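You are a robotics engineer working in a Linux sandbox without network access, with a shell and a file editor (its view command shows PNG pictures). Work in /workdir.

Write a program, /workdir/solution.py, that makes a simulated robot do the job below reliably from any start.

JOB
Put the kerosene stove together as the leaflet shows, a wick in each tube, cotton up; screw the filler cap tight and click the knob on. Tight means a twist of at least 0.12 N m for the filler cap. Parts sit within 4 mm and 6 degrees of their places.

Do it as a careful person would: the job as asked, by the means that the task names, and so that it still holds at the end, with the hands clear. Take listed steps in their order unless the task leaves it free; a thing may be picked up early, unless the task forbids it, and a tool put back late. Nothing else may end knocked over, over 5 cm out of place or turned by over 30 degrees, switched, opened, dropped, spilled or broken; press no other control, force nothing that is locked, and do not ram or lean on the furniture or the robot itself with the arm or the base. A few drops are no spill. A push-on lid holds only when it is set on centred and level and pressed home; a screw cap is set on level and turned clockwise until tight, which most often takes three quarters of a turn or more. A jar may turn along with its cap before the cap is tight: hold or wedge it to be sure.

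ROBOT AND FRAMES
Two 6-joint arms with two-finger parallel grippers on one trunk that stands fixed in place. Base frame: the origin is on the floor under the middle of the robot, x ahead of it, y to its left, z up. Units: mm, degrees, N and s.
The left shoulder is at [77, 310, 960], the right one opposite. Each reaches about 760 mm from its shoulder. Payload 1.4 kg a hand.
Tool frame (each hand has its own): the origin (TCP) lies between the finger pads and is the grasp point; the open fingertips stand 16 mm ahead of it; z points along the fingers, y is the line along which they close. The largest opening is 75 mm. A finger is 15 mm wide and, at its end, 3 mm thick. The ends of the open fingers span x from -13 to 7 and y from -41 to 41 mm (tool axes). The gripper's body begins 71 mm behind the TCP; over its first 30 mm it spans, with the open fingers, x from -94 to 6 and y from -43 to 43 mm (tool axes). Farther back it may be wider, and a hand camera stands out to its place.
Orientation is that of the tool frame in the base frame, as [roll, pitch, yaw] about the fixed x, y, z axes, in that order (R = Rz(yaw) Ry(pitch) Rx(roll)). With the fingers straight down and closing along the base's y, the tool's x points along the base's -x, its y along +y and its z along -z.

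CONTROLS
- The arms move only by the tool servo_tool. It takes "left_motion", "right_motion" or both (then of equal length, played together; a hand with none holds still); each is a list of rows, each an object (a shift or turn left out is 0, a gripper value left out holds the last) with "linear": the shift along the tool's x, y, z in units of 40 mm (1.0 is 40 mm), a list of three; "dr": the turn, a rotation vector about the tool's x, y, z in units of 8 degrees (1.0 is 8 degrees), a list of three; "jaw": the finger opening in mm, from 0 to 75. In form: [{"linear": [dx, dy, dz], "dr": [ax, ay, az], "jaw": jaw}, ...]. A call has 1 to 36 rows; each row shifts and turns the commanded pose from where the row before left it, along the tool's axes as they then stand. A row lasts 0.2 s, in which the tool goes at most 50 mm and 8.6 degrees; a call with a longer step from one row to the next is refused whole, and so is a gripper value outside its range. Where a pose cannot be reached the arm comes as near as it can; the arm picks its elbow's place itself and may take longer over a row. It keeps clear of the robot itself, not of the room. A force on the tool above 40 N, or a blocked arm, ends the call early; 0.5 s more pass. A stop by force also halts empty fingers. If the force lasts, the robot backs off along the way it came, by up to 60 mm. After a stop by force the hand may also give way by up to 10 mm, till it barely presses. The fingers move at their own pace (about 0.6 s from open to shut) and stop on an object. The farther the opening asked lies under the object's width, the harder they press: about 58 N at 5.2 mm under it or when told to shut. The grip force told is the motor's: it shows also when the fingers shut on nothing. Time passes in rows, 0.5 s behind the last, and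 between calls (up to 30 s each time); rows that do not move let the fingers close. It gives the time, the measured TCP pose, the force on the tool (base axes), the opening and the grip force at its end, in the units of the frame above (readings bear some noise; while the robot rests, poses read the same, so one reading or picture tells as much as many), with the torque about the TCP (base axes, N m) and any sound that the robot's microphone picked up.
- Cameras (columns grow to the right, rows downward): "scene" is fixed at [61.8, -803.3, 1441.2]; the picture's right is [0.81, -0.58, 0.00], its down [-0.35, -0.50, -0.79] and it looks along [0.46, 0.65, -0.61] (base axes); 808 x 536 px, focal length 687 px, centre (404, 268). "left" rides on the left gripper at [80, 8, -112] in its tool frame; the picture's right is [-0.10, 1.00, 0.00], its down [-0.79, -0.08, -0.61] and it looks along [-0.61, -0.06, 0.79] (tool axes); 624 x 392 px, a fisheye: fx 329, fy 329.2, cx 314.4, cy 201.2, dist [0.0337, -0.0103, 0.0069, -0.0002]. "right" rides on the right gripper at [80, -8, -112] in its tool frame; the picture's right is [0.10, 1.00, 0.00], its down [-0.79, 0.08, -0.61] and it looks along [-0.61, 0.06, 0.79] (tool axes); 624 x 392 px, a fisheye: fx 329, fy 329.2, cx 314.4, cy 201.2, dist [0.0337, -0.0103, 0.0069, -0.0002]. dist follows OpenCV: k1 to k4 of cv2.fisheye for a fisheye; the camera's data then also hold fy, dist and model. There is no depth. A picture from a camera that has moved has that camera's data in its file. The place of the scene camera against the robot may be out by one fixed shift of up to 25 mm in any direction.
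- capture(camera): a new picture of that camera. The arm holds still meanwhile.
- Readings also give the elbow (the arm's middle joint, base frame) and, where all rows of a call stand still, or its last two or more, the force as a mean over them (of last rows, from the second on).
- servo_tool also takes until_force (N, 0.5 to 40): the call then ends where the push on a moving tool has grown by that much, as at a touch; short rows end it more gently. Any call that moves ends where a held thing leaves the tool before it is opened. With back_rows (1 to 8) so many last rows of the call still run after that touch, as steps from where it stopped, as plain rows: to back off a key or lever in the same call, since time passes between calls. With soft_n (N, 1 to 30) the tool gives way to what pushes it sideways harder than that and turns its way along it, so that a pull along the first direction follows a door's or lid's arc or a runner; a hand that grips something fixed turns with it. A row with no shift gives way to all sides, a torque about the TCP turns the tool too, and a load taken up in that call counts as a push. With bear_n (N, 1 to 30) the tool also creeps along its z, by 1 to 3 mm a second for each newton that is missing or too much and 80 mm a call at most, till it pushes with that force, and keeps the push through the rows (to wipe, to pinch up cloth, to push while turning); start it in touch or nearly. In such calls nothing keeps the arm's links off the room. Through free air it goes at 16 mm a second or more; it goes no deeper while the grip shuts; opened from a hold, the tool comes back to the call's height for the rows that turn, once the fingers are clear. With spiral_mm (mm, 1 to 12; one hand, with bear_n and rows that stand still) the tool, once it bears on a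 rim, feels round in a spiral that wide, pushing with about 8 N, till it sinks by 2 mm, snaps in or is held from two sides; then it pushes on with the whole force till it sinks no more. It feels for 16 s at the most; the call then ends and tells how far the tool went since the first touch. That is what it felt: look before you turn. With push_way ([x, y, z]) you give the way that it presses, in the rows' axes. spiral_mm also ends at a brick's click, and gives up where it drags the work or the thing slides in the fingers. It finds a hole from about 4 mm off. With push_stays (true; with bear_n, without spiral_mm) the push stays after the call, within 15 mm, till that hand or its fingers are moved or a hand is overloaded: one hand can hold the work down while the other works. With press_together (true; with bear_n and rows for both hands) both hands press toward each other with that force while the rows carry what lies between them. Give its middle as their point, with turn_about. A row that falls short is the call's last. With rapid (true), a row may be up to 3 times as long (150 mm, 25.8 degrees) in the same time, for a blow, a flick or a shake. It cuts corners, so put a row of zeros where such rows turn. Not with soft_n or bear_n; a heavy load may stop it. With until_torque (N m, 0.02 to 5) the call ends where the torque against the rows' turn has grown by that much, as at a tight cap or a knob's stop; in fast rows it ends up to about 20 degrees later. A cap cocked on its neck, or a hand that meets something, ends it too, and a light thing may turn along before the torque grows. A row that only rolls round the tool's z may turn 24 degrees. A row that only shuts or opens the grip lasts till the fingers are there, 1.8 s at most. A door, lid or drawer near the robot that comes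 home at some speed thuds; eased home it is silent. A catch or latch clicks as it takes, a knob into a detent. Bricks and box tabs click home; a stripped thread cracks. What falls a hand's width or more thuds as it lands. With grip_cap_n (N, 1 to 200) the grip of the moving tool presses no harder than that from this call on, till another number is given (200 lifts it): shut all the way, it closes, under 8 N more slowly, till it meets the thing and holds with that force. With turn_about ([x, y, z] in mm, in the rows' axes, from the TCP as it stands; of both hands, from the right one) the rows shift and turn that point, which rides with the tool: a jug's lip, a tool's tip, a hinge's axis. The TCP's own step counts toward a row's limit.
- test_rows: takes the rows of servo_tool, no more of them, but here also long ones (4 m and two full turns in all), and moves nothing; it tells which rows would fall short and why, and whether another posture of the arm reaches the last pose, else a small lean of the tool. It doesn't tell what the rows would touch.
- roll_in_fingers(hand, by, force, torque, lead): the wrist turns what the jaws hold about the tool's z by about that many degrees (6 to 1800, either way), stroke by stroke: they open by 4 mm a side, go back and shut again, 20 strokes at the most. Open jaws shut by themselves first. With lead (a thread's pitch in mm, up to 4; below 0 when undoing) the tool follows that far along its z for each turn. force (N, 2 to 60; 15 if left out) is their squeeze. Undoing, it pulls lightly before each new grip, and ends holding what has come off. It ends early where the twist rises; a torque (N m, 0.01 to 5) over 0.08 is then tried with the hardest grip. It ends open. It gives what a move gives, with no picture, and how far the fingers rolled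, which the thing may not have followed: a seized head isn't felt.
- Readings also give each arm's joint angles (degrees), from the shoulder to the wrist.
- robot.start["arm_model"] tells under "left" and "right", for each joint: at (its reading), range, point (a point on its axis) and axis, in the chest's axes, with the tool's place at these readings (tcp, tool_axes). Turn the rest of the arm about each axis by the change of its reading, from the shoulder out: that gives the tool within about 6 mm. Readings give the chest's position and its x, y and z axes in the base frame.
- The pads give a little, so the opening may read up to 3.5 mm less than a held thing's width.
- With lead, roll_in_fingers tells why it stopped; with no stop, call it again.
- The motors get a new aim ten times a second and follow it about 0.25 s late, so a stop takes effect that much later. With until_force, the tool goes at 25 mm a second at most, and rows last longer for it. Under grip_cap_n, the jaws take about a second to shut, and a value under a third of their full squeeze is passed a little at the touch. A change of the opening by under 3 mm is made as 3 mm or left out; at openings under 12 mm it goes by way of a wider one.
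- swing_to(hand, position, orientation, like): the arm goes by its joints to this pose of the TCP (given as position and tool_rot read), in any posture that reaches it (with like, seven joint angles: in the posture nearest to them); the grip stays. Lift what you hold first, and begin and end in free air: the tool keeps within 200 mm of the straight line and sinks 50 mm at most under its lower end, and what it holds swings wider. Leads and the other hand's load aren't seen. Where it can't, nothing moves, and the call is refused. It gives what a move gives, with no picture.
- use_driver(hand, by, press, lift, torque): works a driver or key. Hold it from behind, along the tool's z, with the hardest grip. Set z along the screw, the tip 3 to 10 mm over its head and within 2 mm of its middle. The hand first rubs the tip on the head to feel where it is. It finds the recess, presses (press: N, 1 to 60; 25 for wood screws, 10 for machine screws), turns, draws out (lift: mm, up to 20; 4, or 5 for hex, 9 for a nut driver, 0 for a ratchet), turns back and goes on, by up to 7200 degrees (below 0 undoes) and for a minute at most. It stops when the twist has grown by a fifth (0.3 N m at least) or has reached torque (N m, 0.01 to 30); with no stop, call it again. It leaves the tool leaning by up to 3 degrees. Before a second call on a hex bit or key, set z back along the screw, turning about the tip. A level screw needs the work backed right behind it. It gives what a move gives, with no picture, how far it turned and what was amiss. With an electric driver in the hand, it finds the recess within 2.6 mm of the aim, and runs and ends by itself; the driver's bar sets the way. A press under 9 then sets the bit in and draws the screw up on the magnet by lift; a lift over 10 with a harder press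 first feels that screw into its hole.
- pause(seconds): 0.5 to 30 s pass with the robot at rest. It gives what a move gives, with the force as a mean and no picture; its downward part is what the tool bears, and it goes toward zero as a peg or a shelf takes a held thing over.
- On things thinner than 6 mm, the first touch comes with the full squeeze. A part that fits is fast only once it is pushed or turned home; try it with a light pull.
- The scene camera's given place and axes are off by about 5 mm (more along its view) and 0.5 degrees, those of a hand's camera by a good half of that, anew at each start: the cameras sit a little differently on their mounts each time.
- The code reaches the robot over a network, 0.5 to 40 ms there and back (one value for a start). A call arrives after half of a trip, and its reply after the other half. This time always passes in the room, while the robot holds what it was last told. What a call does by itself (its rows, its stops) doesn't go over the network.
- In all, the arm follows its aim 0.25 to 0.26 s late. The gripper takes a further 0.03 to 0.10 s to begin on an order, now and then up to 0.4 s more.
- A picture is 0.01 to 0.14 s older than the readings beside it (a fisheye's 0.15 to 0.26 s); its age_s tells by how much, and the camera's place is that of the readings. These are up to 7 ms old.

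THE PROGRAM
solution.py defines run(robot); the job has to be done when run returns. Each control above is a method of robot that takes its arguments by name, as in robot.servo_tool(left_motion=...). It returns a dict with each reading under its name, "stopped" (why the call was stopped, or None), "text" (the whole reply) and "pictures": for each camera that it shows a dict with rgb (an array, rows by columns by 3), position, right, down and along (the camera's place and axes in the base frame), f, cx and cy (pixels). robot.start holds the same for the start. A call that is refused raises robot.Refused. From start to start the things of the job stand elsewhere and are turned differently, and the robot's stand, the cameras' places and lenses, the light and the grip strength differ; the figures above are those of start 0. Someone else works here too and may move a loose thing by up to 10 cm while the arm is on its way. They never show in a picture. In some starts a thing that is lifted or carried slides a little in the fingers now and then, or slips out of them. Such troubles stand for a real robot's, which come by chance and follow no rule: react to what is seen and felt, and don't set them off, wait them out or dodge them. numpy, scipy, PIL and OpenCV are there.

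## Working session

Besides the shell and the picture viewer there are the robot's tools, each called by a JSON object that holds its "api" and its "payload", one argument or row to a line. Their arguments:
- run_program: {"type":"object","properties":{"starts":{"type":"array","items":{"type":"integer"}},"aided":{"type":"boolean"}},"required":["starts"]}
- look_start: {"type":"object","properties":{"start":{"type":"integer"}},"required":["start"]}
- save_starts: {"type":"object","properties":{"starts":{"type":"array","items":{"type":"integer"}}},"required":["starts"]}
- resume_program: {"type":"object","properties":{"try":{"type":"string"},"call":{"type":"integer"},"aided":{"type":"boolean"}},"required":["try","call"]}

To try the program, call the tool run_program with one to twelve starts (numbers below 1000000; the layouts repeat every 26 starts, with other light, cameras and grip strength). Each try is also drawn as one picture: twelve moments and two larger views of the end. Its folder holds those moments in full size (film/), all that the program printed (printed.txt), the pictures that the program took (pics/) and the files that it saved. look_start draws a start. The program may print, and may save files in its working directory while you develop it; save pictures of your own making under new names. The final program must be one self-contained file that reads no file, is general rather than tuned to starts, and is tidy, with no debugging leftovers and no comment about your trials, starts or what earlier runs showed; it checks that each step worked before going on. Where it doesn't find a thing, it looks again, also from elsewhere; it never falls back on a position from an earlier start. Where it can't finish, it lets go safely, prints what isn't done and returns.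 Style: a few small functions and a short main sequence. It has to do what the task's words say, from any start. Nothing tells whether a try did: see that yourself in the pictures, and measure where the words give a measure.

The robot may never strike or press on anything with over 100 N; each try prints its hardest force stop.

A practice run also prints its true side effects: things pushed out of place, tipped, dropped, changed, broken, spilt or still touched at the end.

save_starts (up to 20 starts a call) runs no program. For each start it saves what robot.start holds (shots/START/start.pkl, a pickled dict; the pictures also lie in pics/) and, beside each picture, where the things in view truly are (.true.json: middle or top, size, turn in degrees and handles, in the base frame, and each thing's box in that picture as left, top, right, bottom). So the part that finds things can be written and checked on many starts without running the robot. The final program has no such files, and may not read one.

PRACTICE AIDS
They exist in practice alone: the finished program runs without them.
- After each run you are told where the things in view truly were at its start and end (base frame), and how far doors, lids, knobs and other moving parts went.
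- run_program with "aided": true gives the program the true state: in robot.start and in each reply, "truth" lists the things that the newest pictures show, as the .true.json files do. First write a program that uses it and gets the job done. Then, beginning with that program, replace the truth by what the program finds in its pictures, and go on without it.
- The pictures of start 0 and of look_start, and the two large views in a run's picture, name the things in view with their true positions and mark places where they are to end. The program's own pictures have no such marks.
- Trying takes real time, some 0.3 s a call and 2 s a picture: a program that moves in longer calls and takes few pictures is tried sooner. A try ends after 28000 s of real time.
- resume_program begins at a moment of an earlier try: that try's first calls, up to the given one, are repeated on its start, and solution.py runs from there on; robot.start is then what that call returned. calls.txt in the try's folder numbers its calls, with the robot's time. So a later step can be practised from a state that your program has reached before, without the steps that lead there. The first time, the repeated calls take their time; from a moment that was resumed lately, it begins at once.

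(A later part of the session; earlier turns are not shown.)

```bash
cd /workdir && cat src/h_move.py src/i_main.py
```

```text
# ---------------------------------------------------------------- moving parts

SLIP = 3, .3, 3, 1, 6, 1  # spreads of a slide in the fingers
SWINGS = frame(PAD * Z) @ spin(Y, np.arange(-90, 91, 15)) @ frame(-PAD * Z)  # how a load may turn between the pads
FREE = 1, 0, 1, 0, 1, 0  # the shifts and turns of a part that the closing fingers leave as they are


def approach(arm, part):
    """Brings the open fingers round the part, making sure on the way that it is still there."""
    world, was, loose, way = arm.world, part.middle(), not part.lodged(), part.access(part.place())
    arm.other().park()
    arm.jaw = min(OPEN, part.width + part.play)
    arm.travel(raised(part.place() @ part.grip, HOVER, way))
    for height in (12, 0, 0):
        picture = arm.glance()
        if height and part.shape is KNOB and turned_round(picture, part):
            raise Trouble('the knob lies the other way round')
        part.loosen((abs(tilt_of(part.place()) - 90) < 30) * np.array((1, 1, 0, 0, 0, 1)))
        quality, = world.see([picture], [part], unsure(part, part.place(), 8 if loose else 3))
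        share, paint = patch(picture, part)
        if loose and (share > .4 and quality + .3 * max(0, paint) < .3 or norm(part.middle() - was) > 12):
            leave(arm, part, f'the {part.name} is not where it was')
        goal = raised(part.place() @ part.grip, height, way)
        if norm((arm.place() - goal)[:3, 3]) > 1.5:
            arm.slide(goal)
            arm.settle(goal, 1.2)


def leave(arm, part, why):
    """Draws the open hand straight back off a part that has to be looked for again."""
    way = part.access(part.place())
    rise = (part.place() @ part.grip - arm.place())[:3, 3] @ way + HOVER
    part.lose()
    arm.grip(min(OPEN, part.width + part.play))
    arm.slide(raised(arm.place(), rise, way))
    raise Trouble(why)


def pick(arm, part):
    approach(arm, part)
    miss, doubt = untwist(inv(arm.place()) @ part.place() @ part.grip) * FREE, part.doubt(arm) * FREE
    arm.grip(0, part.force)
    if not part.fits(arm.width):
        leave(arm, part, f'the grip on the {part.name} failed')
    arm.load, part.source, arm.world.clicked = part, part.place(), False
    part.put(twist(miss) @ inv(part.grip), np.maximum(doubt, (.7, .3, .7, .7, 1.5, .7)), arm)
    arm.slide(raised(arm.place(), HOVER))
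    if not part.fits(arm.width):
        arm.slide(raised(arm.place(), -HOVER), 5)
        let_go(arm, part.source)
        part.fall()
        raise Trouble(f'the {part.name} slips in the fingers')
    examine([arm], part)


def examine(eyes, part):
    """Looks how the part sits in the hand. A heavy one that shows badly may have swung round."""
    world, pictures = part.world, [eye.glance() for eye in eyes]
    part.loosen(np.divide(SLIP, 8) * (len(eyes) - 1))
    if part.base is not world.stove:
        world.see(pictures, [part.base])
    if max(world.see(pictures, [part], SLIP)) < .55 and part.weight >= 1:
        world.see(pictures, [part], (8, .3, 8, 1, 8, 1), SWINGS)


def onlookers(arm, part, goal):
    """Brings the other hand's camera to where it sees the part go in. Gives the arms that can look."""
    reach = part.shape.rings[:, 2].max()
    rings = np.array([part.place(), raised(goal, part.stages[-1])])[:, None] @ ROUND[::3]
    points = apply(rings, np.array([(reach + 2, 0, 0), (reach + 2, 0, 12)])).reshape(-1, 3)
    for distance in (280, 280, 400):
        cost, pose = vantage(arm.other(), points, distance + reach / 2, 60, arm.place()[:3, 1], part.stages[0] + 15)
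        if np.isfinite(cost):
            arm.other().jaw = OPEN
            arm.other().travel(pose)
            return [arm.other(), arm]
    return [arm]


def line_up(eyes, part, aim, within):
    """Brings the held part to the pose that aim() gives, till the pictures show it there."""
    part.carrier.slide(aim() @ inv(part.pose))
    for _ in range(4):
        part.carrier.settle(aim() @ inv(part.pose), .6)
        examine(eyes, part)
        miss = norm((part.place() - aim())[:2, 3])
        if miss < within:
            break
    if miss > within + 3:
        raise Trouble(f'the {part.name} cannot be lined up')


def insert(arm, part):
    """Lines the part up over its seat, stage by stage, and lowers it; where it catches, tries again."""
    top, seats = part.stages[0] + 15, part.seat @ part.spins

    def aim(height):
        if not part.fits(arm.width) or np.isinf(seat_costs(arm, part, seat[None])):
            raise Trouble(f'the {part.name} sits badly in the hand')
        return raised(part.base.place() @ seat, height)

    def rise():
        return (part.place() - part.base.place() @ seat)[2, 3]
    for _ in range(3):
        seat = seats[seat_costs(arm, part, seats).argmin()]
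        arm.travel(aim(top) @ inv(part.pose))
        examine([arm], part)
        if tilt_of(part.place()) < 12:
            break
    try:
        eyes = onlookers(arm, part, aim(0))
        examine(eyes, part)
        for attempt in range(5):
            for height in part.stages[-1 if attempt else 0:]:
                line_up(eyes, part, partial(aim, height), .9 if height == part.stages[-1] else 2)
            aside = np.r_[arm.world.rng.normal(0, 1.2, 2), 0] * (attempt > 1)
            arm.slide(frame(aside) @ aim(part.drop - 3) @ inv(part.pose), 4)
            examine(eyes, part)
            if rise() < part.drop + part.snag:
                if not part.drop and norm((part.place() - aim(0))[:2, 3]) > 1.2:
                    line_up(eyes, part, partial(aim, .5), .8)
                return eyes
            part.loosen(SLIP)
        raise Trouble(f'the {part.name} does not go in')
    except Trouble:
        if part.caught() and part.fits(arm.width):
            return eyes
        arm.slide(raised(arm.place(), top - rise()))
        raise


def let_go(arm, pose, spreads=0, carrier=None):
    """Leaves the load's weight to what it rests on, at this pose; then opens the hand and lifts it off."""
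    part, arm.load = arm.load, None
    part.put(pose, spreads, carrier)
    arm.send(arm.joints)
    arm.grip(min(OPEN, part.width + PLAY))
    arm.slide(raised(arm.place(), HOVER, part.access(part.place())))


def set_down(arm, part, goal):
    """Rests the part on the board, to be taken again in another grip."""
    arm.travel(raised(goal, HOVER) @ inv(part.pose))
    examine([arm], part)
    with suppress(Trouble):  # the very spot does not matter
        line_up([arm], part, partial(raised, goal, 19), 1)
    with suppress(Trouble):  # an arm that is stopped this low may let go all the same
        arm.slide(raised(goal, -1) @ inv(part.pose), 3)
        arm.settle(raised(goal, -1) @ inv(part.pose), 2)
    let_go(arm, goal, unsure(part, goal, 2))


def put_back(arm, part):
    """Sets the load down as it was; if it has slid too far for that, in another pose or with the hand as it was."""
    world, skin = arm.world, part.shape.skin(8)
    stations = [part.source, *[pose for rest in part.rests[:2] for pose in way_stations(world, part, rest, None)]]
    goals = np.concatenate([pose @ part.spins for pose in stations])
    costs = strain(arm, goals @ inv(part.pose), HOVER, part.width + PLAY, arm.other().body, (world.board, world.table),
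                   -3, part.access(goals)) + 30 * (np.arange(len(goals)) > 0)
    if np.isfinite(costs.min()):
        return set_down(arm, part, goals[costs.argmin()])
    goal = part.source @ part.grip @ part.pose
    set_down(arm, part, raised(goal, max(0, apply(part.source, skin)[:, 2].min() - apply(goal, skin)[:, 2].min())))
    part.fall()


def seated(eyes, part):
    """Whether the pictures show the part in its place."""
    quality = max(part.world.see([eye.glance() for eye in eyes], [part], (3, 3, 8, 3, 3, 0)))
    return quality > .35 and part.at_seat()


def move(world, part):
    """Moves a part one step toward its seat or, if no hand can get at it, its neighbour out of the way."""
    sought = part.pose is None and part.shape is not WICK
    for lost in world.parts:
        if lost.pose is None and (lost is part or lost.last is not None):
            find_wick(world, lost) if lost.shape is WICK else find(world, [lost])
    if part.pose is None:
        raise Trouble(f'the {part.name} is not to be seen')
    if part.caught() or sought and part.at_seat():
        return part.put(inv(part.base.place()) @ part.place(), 1, part.base)
    wanted, step = part, plan(world, part)
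    if not step:
        part = neighbour(world, wanted)
        step = part and plan(world, part, wanted)
    if not step:
        if not wanted.lodged():
            wanted.lose()
        raise Trouble(f'no grip for the {wanted.name}')
    arm, pose, goal, final = step
    part.put(pose, unsure(part, pose, 2))
    pick(arm, part)
    if not final:
        return set_down(arm, part, goal)
    eyes = insert(arm, part)
    let_go(arm, part.seat, 1, part.base)
    done = seated(eyes, part)
    arm.other().park()
    if not done:
        part.put(part.place(), 2)
        raise Trouble(f'the {part.name} is not in its place')


def retreat(world):
    """Puts back what a hand still holds, opens both hands and parks them, the last to come first."""
    for arm in (world.mover, world.mover.other()):
        part = arm.load
        arm.send([], rest=4)
        if part and arm.width > SHUT:
            put_back(arm, part)
        elif part:
            arm.load = None
            part.fall()
        arm.grip(min(OPEN, arm.width + PLAY))
        arm.park()


# ---------------------------------------------------------------- the job

ATTEMPTS = 12


def tighten(world, cap):
    """Runs the cap down in a grip that slips before the stove turns, then pulls it tight in a hard one."""
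    arm, angle = plan_strokes(world, cap)
    approach(arm, cap)
    yaw, snug = untwist(cap.pose)[5], False

    def tool(turned):
        return world.stove.place() @ frame((*NECK, height), np.multiply.outer(yaw - turned, Z)) @ cap.grip
    for _ in range(1800 // angle):
        height = np.clip(cap.place()[2, 3] - .5, NECK_SHOULDER, cap.seat[2, 3])
        force, step, stroke, limit = (200, 1, 20, .32) if snug else (22, 40, angle, .15)
        arm.settle(tool(0), 1)
        arm.grip(0, force)
        if not cap.fits(arm.width):
            leave(arm, cap, 'the filler cap is not on the neck')
        for turned in np.array_split(np.linspace(0, stroke, stroke // min(step, 6) + 1)[1:], -(-stroke // step)):
            arm.glide(arm.joints_for(tool(turned)), push=2)
            resists = arm.reply[arm.side + '_wrist_torque'][2] > limit
            if resists:
                arm.send(arm.joints)
                break
        arm.grip(cap.width + PLAY)
        cap.loosen((.3, .3, 1, .3, .3, 0))
        world.see([arm.glance()], [cap])
        if snug and resists:
            break
        snug = resists
        arm.glide(arm.joints_for(tool(np.linspace(turned[-1], 0, stroke // 7 + 2))))
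    arm.slide(raised(arm.place(), HOVER))
    if not (snug and resists and cap.pose[2, 3] < NECK_SHOULDER + 3):
        raise Trouble('the filler cap is not tight')


def press(world, knob):
    """Pushes the knob down with the shut fingertips, harder and harder, until it snaps on."""
    leans = np.arange(10, 41, 5)
    tips = ROUND[:, None] @ pointing(knob.shape.rings[-1, 3] * Z, 0, leans) @ frame((-6, 0, -16))
    costs = np.array([strain(arm, knob.place() @ tips.reshape(-1, 4, 4), HOVER, 40, [*arm.other().body, knob])
                      for arm in world.arms]).reshape(2, -1, len(leans)) + ((leans - 10) / 10) ** 2
    k, *best = np.unravel_index(costs.argmin(), costs.shape)
    arm, tip = world.arms[k], knob.seat @ tips[tuple(best)]
    arm.other().park()
    arm.jaw = 40
    arm.travel(raised(world.stove.place() @ tip, HOVER))
    arm.glance()
    arm.slide(raised(world.stove.place() @ tip, 10))
    arm.glance()
    arm.grip(0)
    arm.settle(raised(world.stove.place() @ tip, 10))
    arm.slide(world.stove.place() @ tip, 3)
    for force in range(4, 36, 4):
        arm.glide(arm.joints_for(world.stove.place() @ tip[None]), push=force)
        if world.clicked:
            break
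    arm.glide(np.array([arm.joints] * 4), push=np.linspace(force, 0, 5)[1:])
    arm.slide(raised(arm.place(), HOVER))
    arm.grip(40)
    if not world.clicked:
        if not seated([arm], knob):
            knob.lose()
        raise Trouble('the knob has not clicked on')


def overlook(world, along=0 * Z):
    """A picture of the burner from above, by which even a hard shove to the stove is noticed."""
    picture = view(world, apply(world.stove.place(), 70 * BALL[:60] + 150 * Z), 280, along)
    world.see([picture], world.landmarks, (22, 22, 0, 0, 0, 11))
    return picture


def inspect(world, spreader):
    """Makes sure that no knock has thrown the spreader off its sleeve."""
    for along in (0 * Z, 2 * Y, 2 * X):
        if world.see([overlook(world, along)], [spreader], (3, 3, 2, 3, 3, 0))[0] > .5:
            return
    spreader.lose()
    raise Trouble('the flame spreader has come off')


def install(world, part, finish=None):
    """Brings a part to its seat and finishes it there; after trouble, starts over from where it is."""
    for attempt in range(ATTEMPTS):
        try:
            if attempt:
                retreat(world)
                overlook(world)
            for _ in range(5):
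                if part.carrier is not part.base:
                    move(world, part)
            if part.carrier is part.base:
                return finish and finish(world, part)
        except Trouble as trouble:
            print(f'{trouble}; trying again')
            part.shun_grip(attempt)
    raise Trouble(f'gave up on the {part.name}')


def run(robot):
    world = World()
    world.stand.put(frame((-450, 0, -752)))
    world.arms = [Arm(robot, world, side) for side in ('left', 'right')]
    cap, knob, wicks, inner, spreader, outer, shield, support = stove_parts(world)
    to_do = [cap, knob, *wicks, inner, spreader, outer, shield, support]
    try:
        find_stove(world)
        for wick, cup in zip(wicks, CUPS):
            wick.put(frame((*cup, 0)), .3)
        find(world, [shield, support, knob, cap, outer, inner, spreader])
        while to_do:
            install(world, to_do[0], {cap: tighten, knob: press}.get(to_do[0]))
            to_do.pop(0)
            if spreader not in to_do:
                install(world, spreader, inspect)
    except (Trouble, robot.Refused) as trouble:
        print(f'{trouble}. Not done: ' + ', '.join(part.name for part in to_do))
    for _ in range(3):
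        try:
            return retreat(world)
        except (Trouble, robot.Refused) as trouble:
            print(f'The hands are not clear: {trouble}')
```

```bash
cd /workdir && cat src/e_parts.py src/f_find.py
```

```text
# ---------------------------------------------------------------- parts

ROUND = spin(Z, np.arange(0, 360, 10))
HOVER = 40
PLAY = 10  # the fingers open this much wider than a part to leave it


def lying(shape, tilt=90):
    return frame(np.sin(tilt * RAD) * np.array((-shape.middle[2], 0, shape.rings[:, 2].max())), tilt * Y)


def flipped(shape):
    return frame(2 * shape.middle[2] * Z, 180 * X)


class Part(Thing):
    """A loose part: where it belongs, how it may lie about and how it is handled.

    Pads are the points (x, y, z, yaw, dislike) that it may be held at. Stages are the heights over
    its seat at which it is lined up; from the height of drop it is let go. If it stays higher than
    snag, it has caught on something. Spins leave it as it is."""

    def __init__(self, world, name, shape, seat, pads, width, weight, stages, rests=(UPRIGHT,), spins=ROUND,
                 base=None, drop=0, snag=5, force=200):
        super().__init__(world, shape)
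        world.parts.append(self)
        self.name, self.seat, self.base, self.rests, self.spins = name, frame(seat), base or world.stove, rests, spins
        self.weight, self.stages, self.drop, self.snag, self.force = weight, stages, drop, snag, force
        self.play, self.source, self.last = 16, None, None
        pads, leans = np.array(pads, float)[:, None], np.arange(-180, 180, 5)
        grips = spin(Z, pads[..., 3]) @ pointing(pads[..., :3], 0, leans)
        self.grips = (grips @ frame(np.outer((-PAD, -PAD - 3), Z))[:, None, None]).reshape(-1, 4, 4)
        self.dislike = grid((0, .5), pads[:, 0, 4], 0 * leans).sum(1)
        self.widths = np.full(len(self.grips), float(width))
        self.choose(0)

    def allow_end_grips(self):
        ends = frame(self.shape.middle, np.outer((90, -90), X)) @ frame((-PAD - 3) * Z)
        self.grips, self.dislike = np.r_[self.grips, ends], np.r_[self.dislike, 1, 1]
        self.widths = np.r_[self.widths, [2 * self.shape.middle[2]] * 2]

    def choose(self, k):
        """Settles on a grip."""
        self.grip, self.width = self.grips[k], self.widths[k]

    def shun_grip(self, weight):
        """Makes the chosen grip, and those like it, less welcome; and stirs the liking for all."""
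        alike = self.grips[:, :3, 2] @ self.grip[:3, 2] > .97
        self.dislike += weight * alike + self.world.rng.uniform(0, 2, len(alike))

    def access(self, pose):
        """The side from which the hand comes: above, or the mouth of a sleeve that is held by its wall."""
        return pose[..., :3, 2] if self.shape in (OUTER, SHIELD) else Z

    def lodged(self):
        """Whether it sits on the stove or in a cup, where it cannot be shoved about."""
        return bool(self.carrier) or norm(self.middle()[:2] - CUPS, axis=1).min() < 8

    def at_seat(self):
        off = inv(self.base.place() @ self.seat) @ self.place()
        shift = apply(off, self.shape.middle)[0] - self.shape.middle
        return norm(shift[:2]) < 4 and shift[2] < self.snag and tilt_of(off) < 6

    def caught(self):
        """Whether it may already hold on to the stove, which it would drag along if it were lifted."""
        return self.shape in (CAP, KNOB) and self.at_seat()

    def lose(self):
        self.last = self.place()
        self.put(None)

    def fall(self):
        """Loses a part that has left the hand. A sleeve may now lie, or lean on something."""
        self.lose()
        if self.shape in (INNER, OUTER, SHIELD):
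            self.rests = (UPRIGHT, *[lying(self.shape, tilt) for tilt in (90, 20, 40)])

    def keep_way_up(self):
        """The inner sleeve looks the same from both ends. It lies as it last did, or as toppled off the board."""
        way = off_board(self.middle())[1] if self.last is None else self.last[:3, 2]
        if self.shape is INNER and tilt_of(self.pose) > 60 and self.pose[:3, 2] @ way < 0:
            self.pose = self.pose @ flipped(self.shape)

    def fits(self, opening):
        return max(SHUT, self.width - 3.5) < opening < self.width + 4


def stove_parts(world):
    """The parts in the leaflet's order."""
    cap = Part(world, 'filler cap', CAP, (*NECK, 90), [(0, 0, 12, 0, 0), (0, 0, 14, 0, 1.5), (-3, 0, 16, 0, 5)], 29, .3,
               (12,), (UPRIGHT, lying(CAP), flipped(CAP)), snag=8)
    knob = Part(world, 'knob', KNOB, (*PIN, 68), [(0, 0, z, 0, abs(z - 18) / 10) for z in (17, 21, 12)], 21.5, .1,
                (17,), (lying(KNOB), UPRIGHT, flipped(KNOB)))
    knob.allow_end_grips()
    pads = [(0, 0, 42, 0, 0), (5, 0, 40, 0, 4), (-5, 0, 40, 0, 4)]
    wicks = [Part(world, f'wick {k + 1}', WICK, (*TUBES[tube], PAN_FLOOR), pads, 9, 0, (32,), (lying(WICK),),
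                  drop=10, force=25) for k, tube in enumerate((0, 7, 1, 6, 2, 5, 3, 4))]
    inner = Part(world, 'inner sleeve', INNER, PAN_FLOOR * Z, [(0, 0, z, 0, (76 - z) / 26) for z in (76, 68, 50)],
                 58, 1, (56, 32), (UPRIGHT, lying(INNER)))
    spreader = Part(world, 'flame spreader', SPREADER, 80 * Z, [(0, 0, 26, 0, 0)], 12.6, .3, (13,), base=inner)
    outer = Part(world, 'outer sleeve', OUTER, PAN_FLOOR * Z, [(0, 51.5, 86, 0, 0)], 2.7, 1.5, (114, 56, 32))
    shield = Part(world, 'heat shield', SHIELD, PAN_FLOOR * Z, [(0, 68.5, 102, 0, 0)], 3.5, 2.5, (136, 40, 12))
    support = Part(world, 'pan support', SUPPORT, POST_SHOULDER * Z,
                   [(r, 0, 16, yaw, .3 * (r > 0)) for r in (-50, 50) for yaw in (30, 90)], 3.5, 3.3, (17,),
                   spins=ROUND[::12])
    for sleeve in (outer, shield):
        sleeve.spins = np.r_[ROUND, ROUND @ flipped(sleeve.shape)]
    return cap, knob, wicks, inner, spreader, outer, shield, support


# ---------------------------------------------------------------- finding things

CELL = 2
BALL = unit(np.random.default_rng(0).normal(size=(1000, 4)))[:, :3]
FIELD = np.arange(-300, 260, CELL), np.arange(-680, 620, CELL)


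def off_board(spots):
    """How far spots lie outside the board's edge, and the way out."""
    faces = BOARD.blocks[1][0]
    faces = faces[abs(faces[:, 2]) < .5]
    gaps = spots[..., :2] @ faces[:, :2].T + faces[:, 3]
    return gaps.max(-1), faces[gaps.argmax(-1), :3]


def sightings(picture, shape, rests):
    """Where a shape may be, best first: (score, spot, rest), from round edges and patches of its paint."""
    world, found = picture.camera.world, []
    view = {thing: inv(picture.camera.place()) @ thing.place() for thing in world.found((world.board, world.table))}
    coarse = grid(*[np.arange(1.5, n, 4) for n in picture.rgb.shape[:2]])[:, ::-1]
    free = np.isinf(cast(view, picture.rays(coarse))[0]).reshape(picture.rgb.shape[0] // 4, -1)
    free = cv2.resize(cv2.erode(np.float32(free), None), picture.rgb.shape[1::-1])
    own = np.max([likeness(picture.looks, paint) for paint in np.unique(shape.bands[:, 6]).astype(int)], 0)
    own = np.clip((own - np.max([likeness(picture.looks, paint) for paint in BACKGROUND], 0)) / 4, -.2, 1)
    layers = np.float32(np.dstack([picture.rgb, free, own]))
    radius, top = max(map(tuple, shape.rings[:, 2:]))
    u = np.arange(-(1.5 * radius // CELL), 1.5 * radius // CELL + 1) * CELL
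    offset = np.add.outer(u, 1j * u)
    ring, disc = np.exp(-.5 * ((abs(offset) - radius) / CELL) ** 2), abs(offset) < radius
    ring, disc = ring / ring.sum() * np.exp(2j * np.angle(offset)), 1.4 * disc / disc.sum() - .9 / disc.size
    for rest, floor in product(rests, (0, TABLE_TOP)):
        cells = grid(*FIELD, [floor + (top if tilt_of(rest) < 45 else rest[2, 3] / (1 + (tilt_of(rest) > 135)))])
        cells = cells.reshape(len(FIELD[0]), -1, 3)
        pixels = picture.project(apply(inv(picture.camera.place()), cells))
        flat = cv2.remap(layers, np.float32(pixels), None, cv2.INTER_LINEAR)
        seen = flat[..., 3] * picture.holds(pixels)
        along_x, along_y = np.gradient(flat[..., :3], axis=(0, 1))
        slope = along_x + 1j * along_y
        edge = seen * (slope ** 2).sum(2) / ((abs(slope) ** 2).sum(2) + 60)
        score = sum(cv2.filter2D(np.float32(image), -1, np.float32(kernel)) for image, kernel in
                    ((edge.real, ring.real), (edge.imag, ring.imag), (seen * flat[..., 4], disc)))
        outside = off_board(cells)[0]
        score *= (outside > 0) & (outside < 190) & (cells[..., 0] > TABLE_EDGE) if floor else (outside < radius)
        peaks = (score == cv2.dilate(score, np.ones((max(15, len(u) // 3 | 1),) * 2))) & (score > .2)
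        found += [(value, spot * (1, 1, 0), rest) for value, spot in zip(score[peaks], cells[peaks])]
    return sorted(found, key=lambda lead: -lead[0])


def resting(shape, spot, rest):
    """Poses at a spot: on the board, on the table, or tipped over the board's edge."""
    outside, way = off_board(spot)
    reach = shape.rings[:, 2].max()
    poses = [raised(frame(spot) @ rest, z) for z, fits in ((0, outside < 6), (TABLE_TOP, outside > reach - 8)) if fits]
    if -12 < outside < reach + 8 and tilt_of(rest) < 45:
        sine = -TABLE_TOP / max(reach + max(outside, 0) - 2, 22)
        foot = spot + (TABLE_TOP + reach * sine) * Z - way * sine * shape.middle[2]
        poses.append(frame(foot, np.cross(Z, way) * np.arcsin(sine) / RAD) @ rest)
    return poses


def patch(picture, thing, change=None):
    """The share of the thing that is in sight, and how well the picture has its paint there."""
    view = thing.world.view(picture.camera, change)
    pose = view.pop(thing)
    rays = unit(apply(pose, thing.shape.middle + thing.shape.radius * BALL))
    (depth, paint), (other, behind) = cast({thing: pose}, rays), cast(view, rays)
    pixels = picture.project(rays)
    shows, looks = (depth < other) & picture.holds(pixels), sample(picture.looks, pixels)
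    rival = np.maximum(likeness(looks, behind), likeness(looks[:, None], np.arange(len(PAINTS))).max(1) - 4.5)
    gain = np.clip((likeness(looks, paint) - rival) / 4, -1, 1)
    return shows.sum() / (np.isfinite(depth).sum() + 1), gain[shows].sum() / (shows.sum() + 5)


def score(picture, part):
    """How well the part shows in the picture near its pose, how much outline speaks for it, and the fitted pose."""
    contour = part.world.match(picture, [part])
    share, paint = patch(picture, part, contour.change)
    return (contour.quality + .3 * paint) * min(1, share / .6), (contour.found - .4).sum(), part.place(contour.change)


def unsure(part, pose, shift):
    """Spreads of a part that rests at about this pose."""
    tipped = 5 < tilt_of(pose) < 60
    return shift, shift, .5 + 2 * tipped, 5 * tipped, 5 * tipped, 10


def identify(picture, part, least):
    """Puts the part where the picture shows it best, or nowhere. Gives the score."""
    part.put(None)
    leads, fits = sightings(picture, part.shape, part.rests), []
    poses = [] if part.last is None else [part.last, part.base.place() @ part.seat]
    for rest in part.rests:
        yaws = range(0, 360, 30) if abs(tilt_of(rest) - 90) < 80 else range(0, 360 // len(part.spins), 20)
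        spots = [spot for _, spot, own in leads if own is rest]
        spots = [spot for k, spot in enumerate(spots) if all(norm(spot - other) > 8 for other in spots[:k])]
        for spot, yaw in product(spots[:2 + (len(yaws) == 1)], yaws):
            poses += resting(part.shape, spot, spin(Z, yaw) @ rest)
    for pose in poses:
        part.put(pose, unsure(part, pose, 3 + min(part.shape.radius, 40) / 4))
        value, proof, fit = score(picture, part)
        fits.append((value - .04 * (5 < tilt_of(pose) < 60), proof, fit))
    least = max([least] + [fit[0] - .08 for fit in fits])
    value, _, pose = max((fit for fit in fits if fit[0] > least), key=lambda fit: fit[1], default=(0, 0, None))
    part.put(pose, 0 if pose is None else unsure(part, pose, 2))
    return value


def turned_round(picture, part):
    """Whether a near picture shows the part end for end; if so, its pose is mended."""
    poses, proofs = (part.pose, part.pose @ flipped(part.shape)), []
    for pose in poses:
        part.put(pose, unsure(part, pose, 2))
        proofs.append(score(picture, part)[1])
    turned = bool(proofs[1] > max(proofs[0], 0) + 3)
    part.put(poses[turned], unsure(part, poses[turned], 2))
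    return turned


def view(world, points, distance, along=0 * Z):
    """A picture of some points from well above the board, by the arm that is better placed for it."""
    views = [(*vantage(arm, points, distance, 30, along, floor=165, skip=arm.other().body), arm) for arm in world.arms]
    cost, pose, arm = min(views, key=lambda option: option[0])
    if np.isinf(cost):
        raise Trouble('no place to look from')
    arm.other().park()
    arm.jaw = OPEN
    arm.travel(pose)
    return arm.glance()


def confirm(world, part, leads, along):
    """Looks at the leads from nearer, the best first, until two views agree on where the part is."""
    for _, spot in sorted(leads, key=lambda lead: -lead[0])[:3]:
        value = identify(view(world, spot + part.shape.radius * BALL[:60] * (.8, .8, .3), 280, along), part, .5)
        if value and any(value + other > 1.25 and norm(at - part.middle()) < 18 for other, at in leads):
            return part.keep_way_up()
        part.put(None)


def survey(world, parts, spots, along):
    """Looks round each spot for the parts, then makes sure of each, looking along a given line."""
    leads = {part: [] for part in parts}
    for spot in spots:
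        picture = view(world, spot + grid((-120, -40, 40, 120), (-100, 0, 100), (10,)), 380)
        for part in parts:
            value = identify(picture, part, .45)
            leads[part] += [(value, part.middle())] if value else []
        for part in parts:
            part.put(None)
    for part in parts:
        confirm(world, part, leads[part], along)


def find(world, parts):
    """Looks for the parts: first near where they last were, then all over the board and beside it."""
    rounds = [[part.last[:3, 3] * (1, 1, 0)] for part in parts if part.last is not None] * 2
    rounds += [[(-80, y, 0) for y in (260, 20, -200, -420)], [(-40, y, 0) for y in (-520, -310, -100, 140, 380)]] * 2
    for k, spots in enumerate(rounds):
        parts = [part for part in parts if part.pose is None]
        if parts:
            survey(world, parts, spots, np.r_[polar(min(k, 1.5), 70 * k), 0])


def flanks(picture, poses):
    """How well a wick shows at each pose, by edges that no known thing accounts for, and by its darker tin end."""
    coarse = grid(*[np.arange(.5, n, 2) for n in picture.rgb.shape[:2]])[:, ::-1]
    paint = cast(picture.camera.world.view(picture.camera), picture.rays(coarse))[1]
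    bare = np.float32(paint == PAINT['board']).reshape(picture.rgb.shape[0] // 2, -1)
    bare, light = cv2.resize(cv2.erode(bare, None), picture.rgb.shape[1::-1]), picture.hue[..., 2]
    down, right = np.gradient(cv2.GaussianBlur(light, (0, 0), .8))
    edge = bare * (right + 1j * down) ** 2 / (right ** 2 + down ** 2 + .025 ** 2)
    layers = np.float32(np.dstack([edge.real, edge.imag, .15 * (1 - bare), cv2.blur(light, (5, 5))]))
    axis = apply(inv(picture.camera.place()) @ poses, np.outer(np.linspace(3, 49, 8), Z))
    pixels = picture.project(axis)
    across = unit(pixels[:, -1:] - pixels[:, :1])[..., ::-1] * (1, -1)
    step, (x, y) = 4.3 * picture.focal * across / norm(axis, axis=2, keepdims=True), np.moveaxis(across, 2, 0)
    match = np.stack([x * x - y * y, 2 * x * y, 1 + 0 * x], 2) * picture.holds(pixels)[..., None]
    sides = [(sample(layers, pixels + k * step)[..., :3] * match).sum(2) @ np.repeat((.16, .09), 4) for k in (1, -1)]
    contrast = sample(layers, pixels)[..., 3] @ np.repeat((-.25, .25), 4)
    return np.min(sides, 0) + .5 * np.max(sides, 0) + np.clip(contrast, -.2, .1)


def find_wick(world, wick):
    """Looks from three sides for a dropped wick: lying or standing on the board, or standing on a cup.

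    One that was lost over the stove is felt for in its tube."""
    spot = wick.last[:3, 3] * (1, 1, 0)
    if norm(spot) < 60:
        return wick.put(world.stove.place() @ wick.seat, 1)
    spots = spot + grid(*[np.arange(-130, 130, 2.5)] * 2, [0])
    spots = spots[off_board(spots)[0] < 0]
    rims = spots[norm(spots[:, None, :2] - CUPS, axis=2).min(1) < 11] + 14 * Z
    rests = np.r_[[UPRIGHT], spin(Z, np.arange(0, 360, 15)) @ lying(WICK)]
    poses = np.r_[frame(rims), (frame(spots)[:, None] @ rests).reshape(-1, 4, 4)]
    value = 0
    for angle in (-50, 0, 50):
        picture = view(world, spot + 90 * BALL[:60] * (1, 1, .2), 280, np.r_[polar(2, angle), 0])
        value += np.concatenate([flanks(picture, some) for some in batches(poses, 40000)]) / 3
    if value.max() > .45:
        wick.put(poses[value.argmax()], 1)


def stand_fits(picture):
    """Where the robot would stand if each green patch in the picture were the stove: (quality, pose)."""
    world, fits = picture.camera.world, []
    stand, leads = world.stand.pose, sightings(picture, STOVE, [UPRIGHT])
    world.stove.put(UPRIGHT, (1, 1, 0, 0, 0, .5))
    for _, spot, _ in leads[:6]:
        pose = frame(-spot) @ stand
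        for _ in range(2):
            world.stand.put(pose, (15, 15, 5, .2, .2, 2))
            contour = world.match(picture, world.landmarks)
            pose = world.stand.place(contour.change)
        fits.append((contour.quality, pose))
    world.stand.put(stand)
    world.stove.put(None)
    return fits


def find_stove(world):
    """Calibrates the cameras on the fingers, and learns from the stove where the robot stands."""
    for swing in (-20, -35, -5):
        fits = []
        for arm in sorted(world.arms, key=lambda arm: -abs(arm.reading[1, 3])):
            arm.travel(arm.pose_at((swing, -12, 2, 84, 0, 0)))
            picture = arm.look()
            world.see([picture], arm.fingers)
            fits += [(*fit, arm) for fit in stand_fits(picture) if fit[0] > .45]
        if fits:
            _, pose, arm = max(fits, key=lambda fit: fit[0])
            world.stand.put(pose, (8, 8, 3, .2, .2, 1))
            world.stove.put(UPRIGHT, (1, 1, 0, 0, 0, .5))
            return arm.glance(), arm.other().glance()
    raise Trouble('not found: stove')
```

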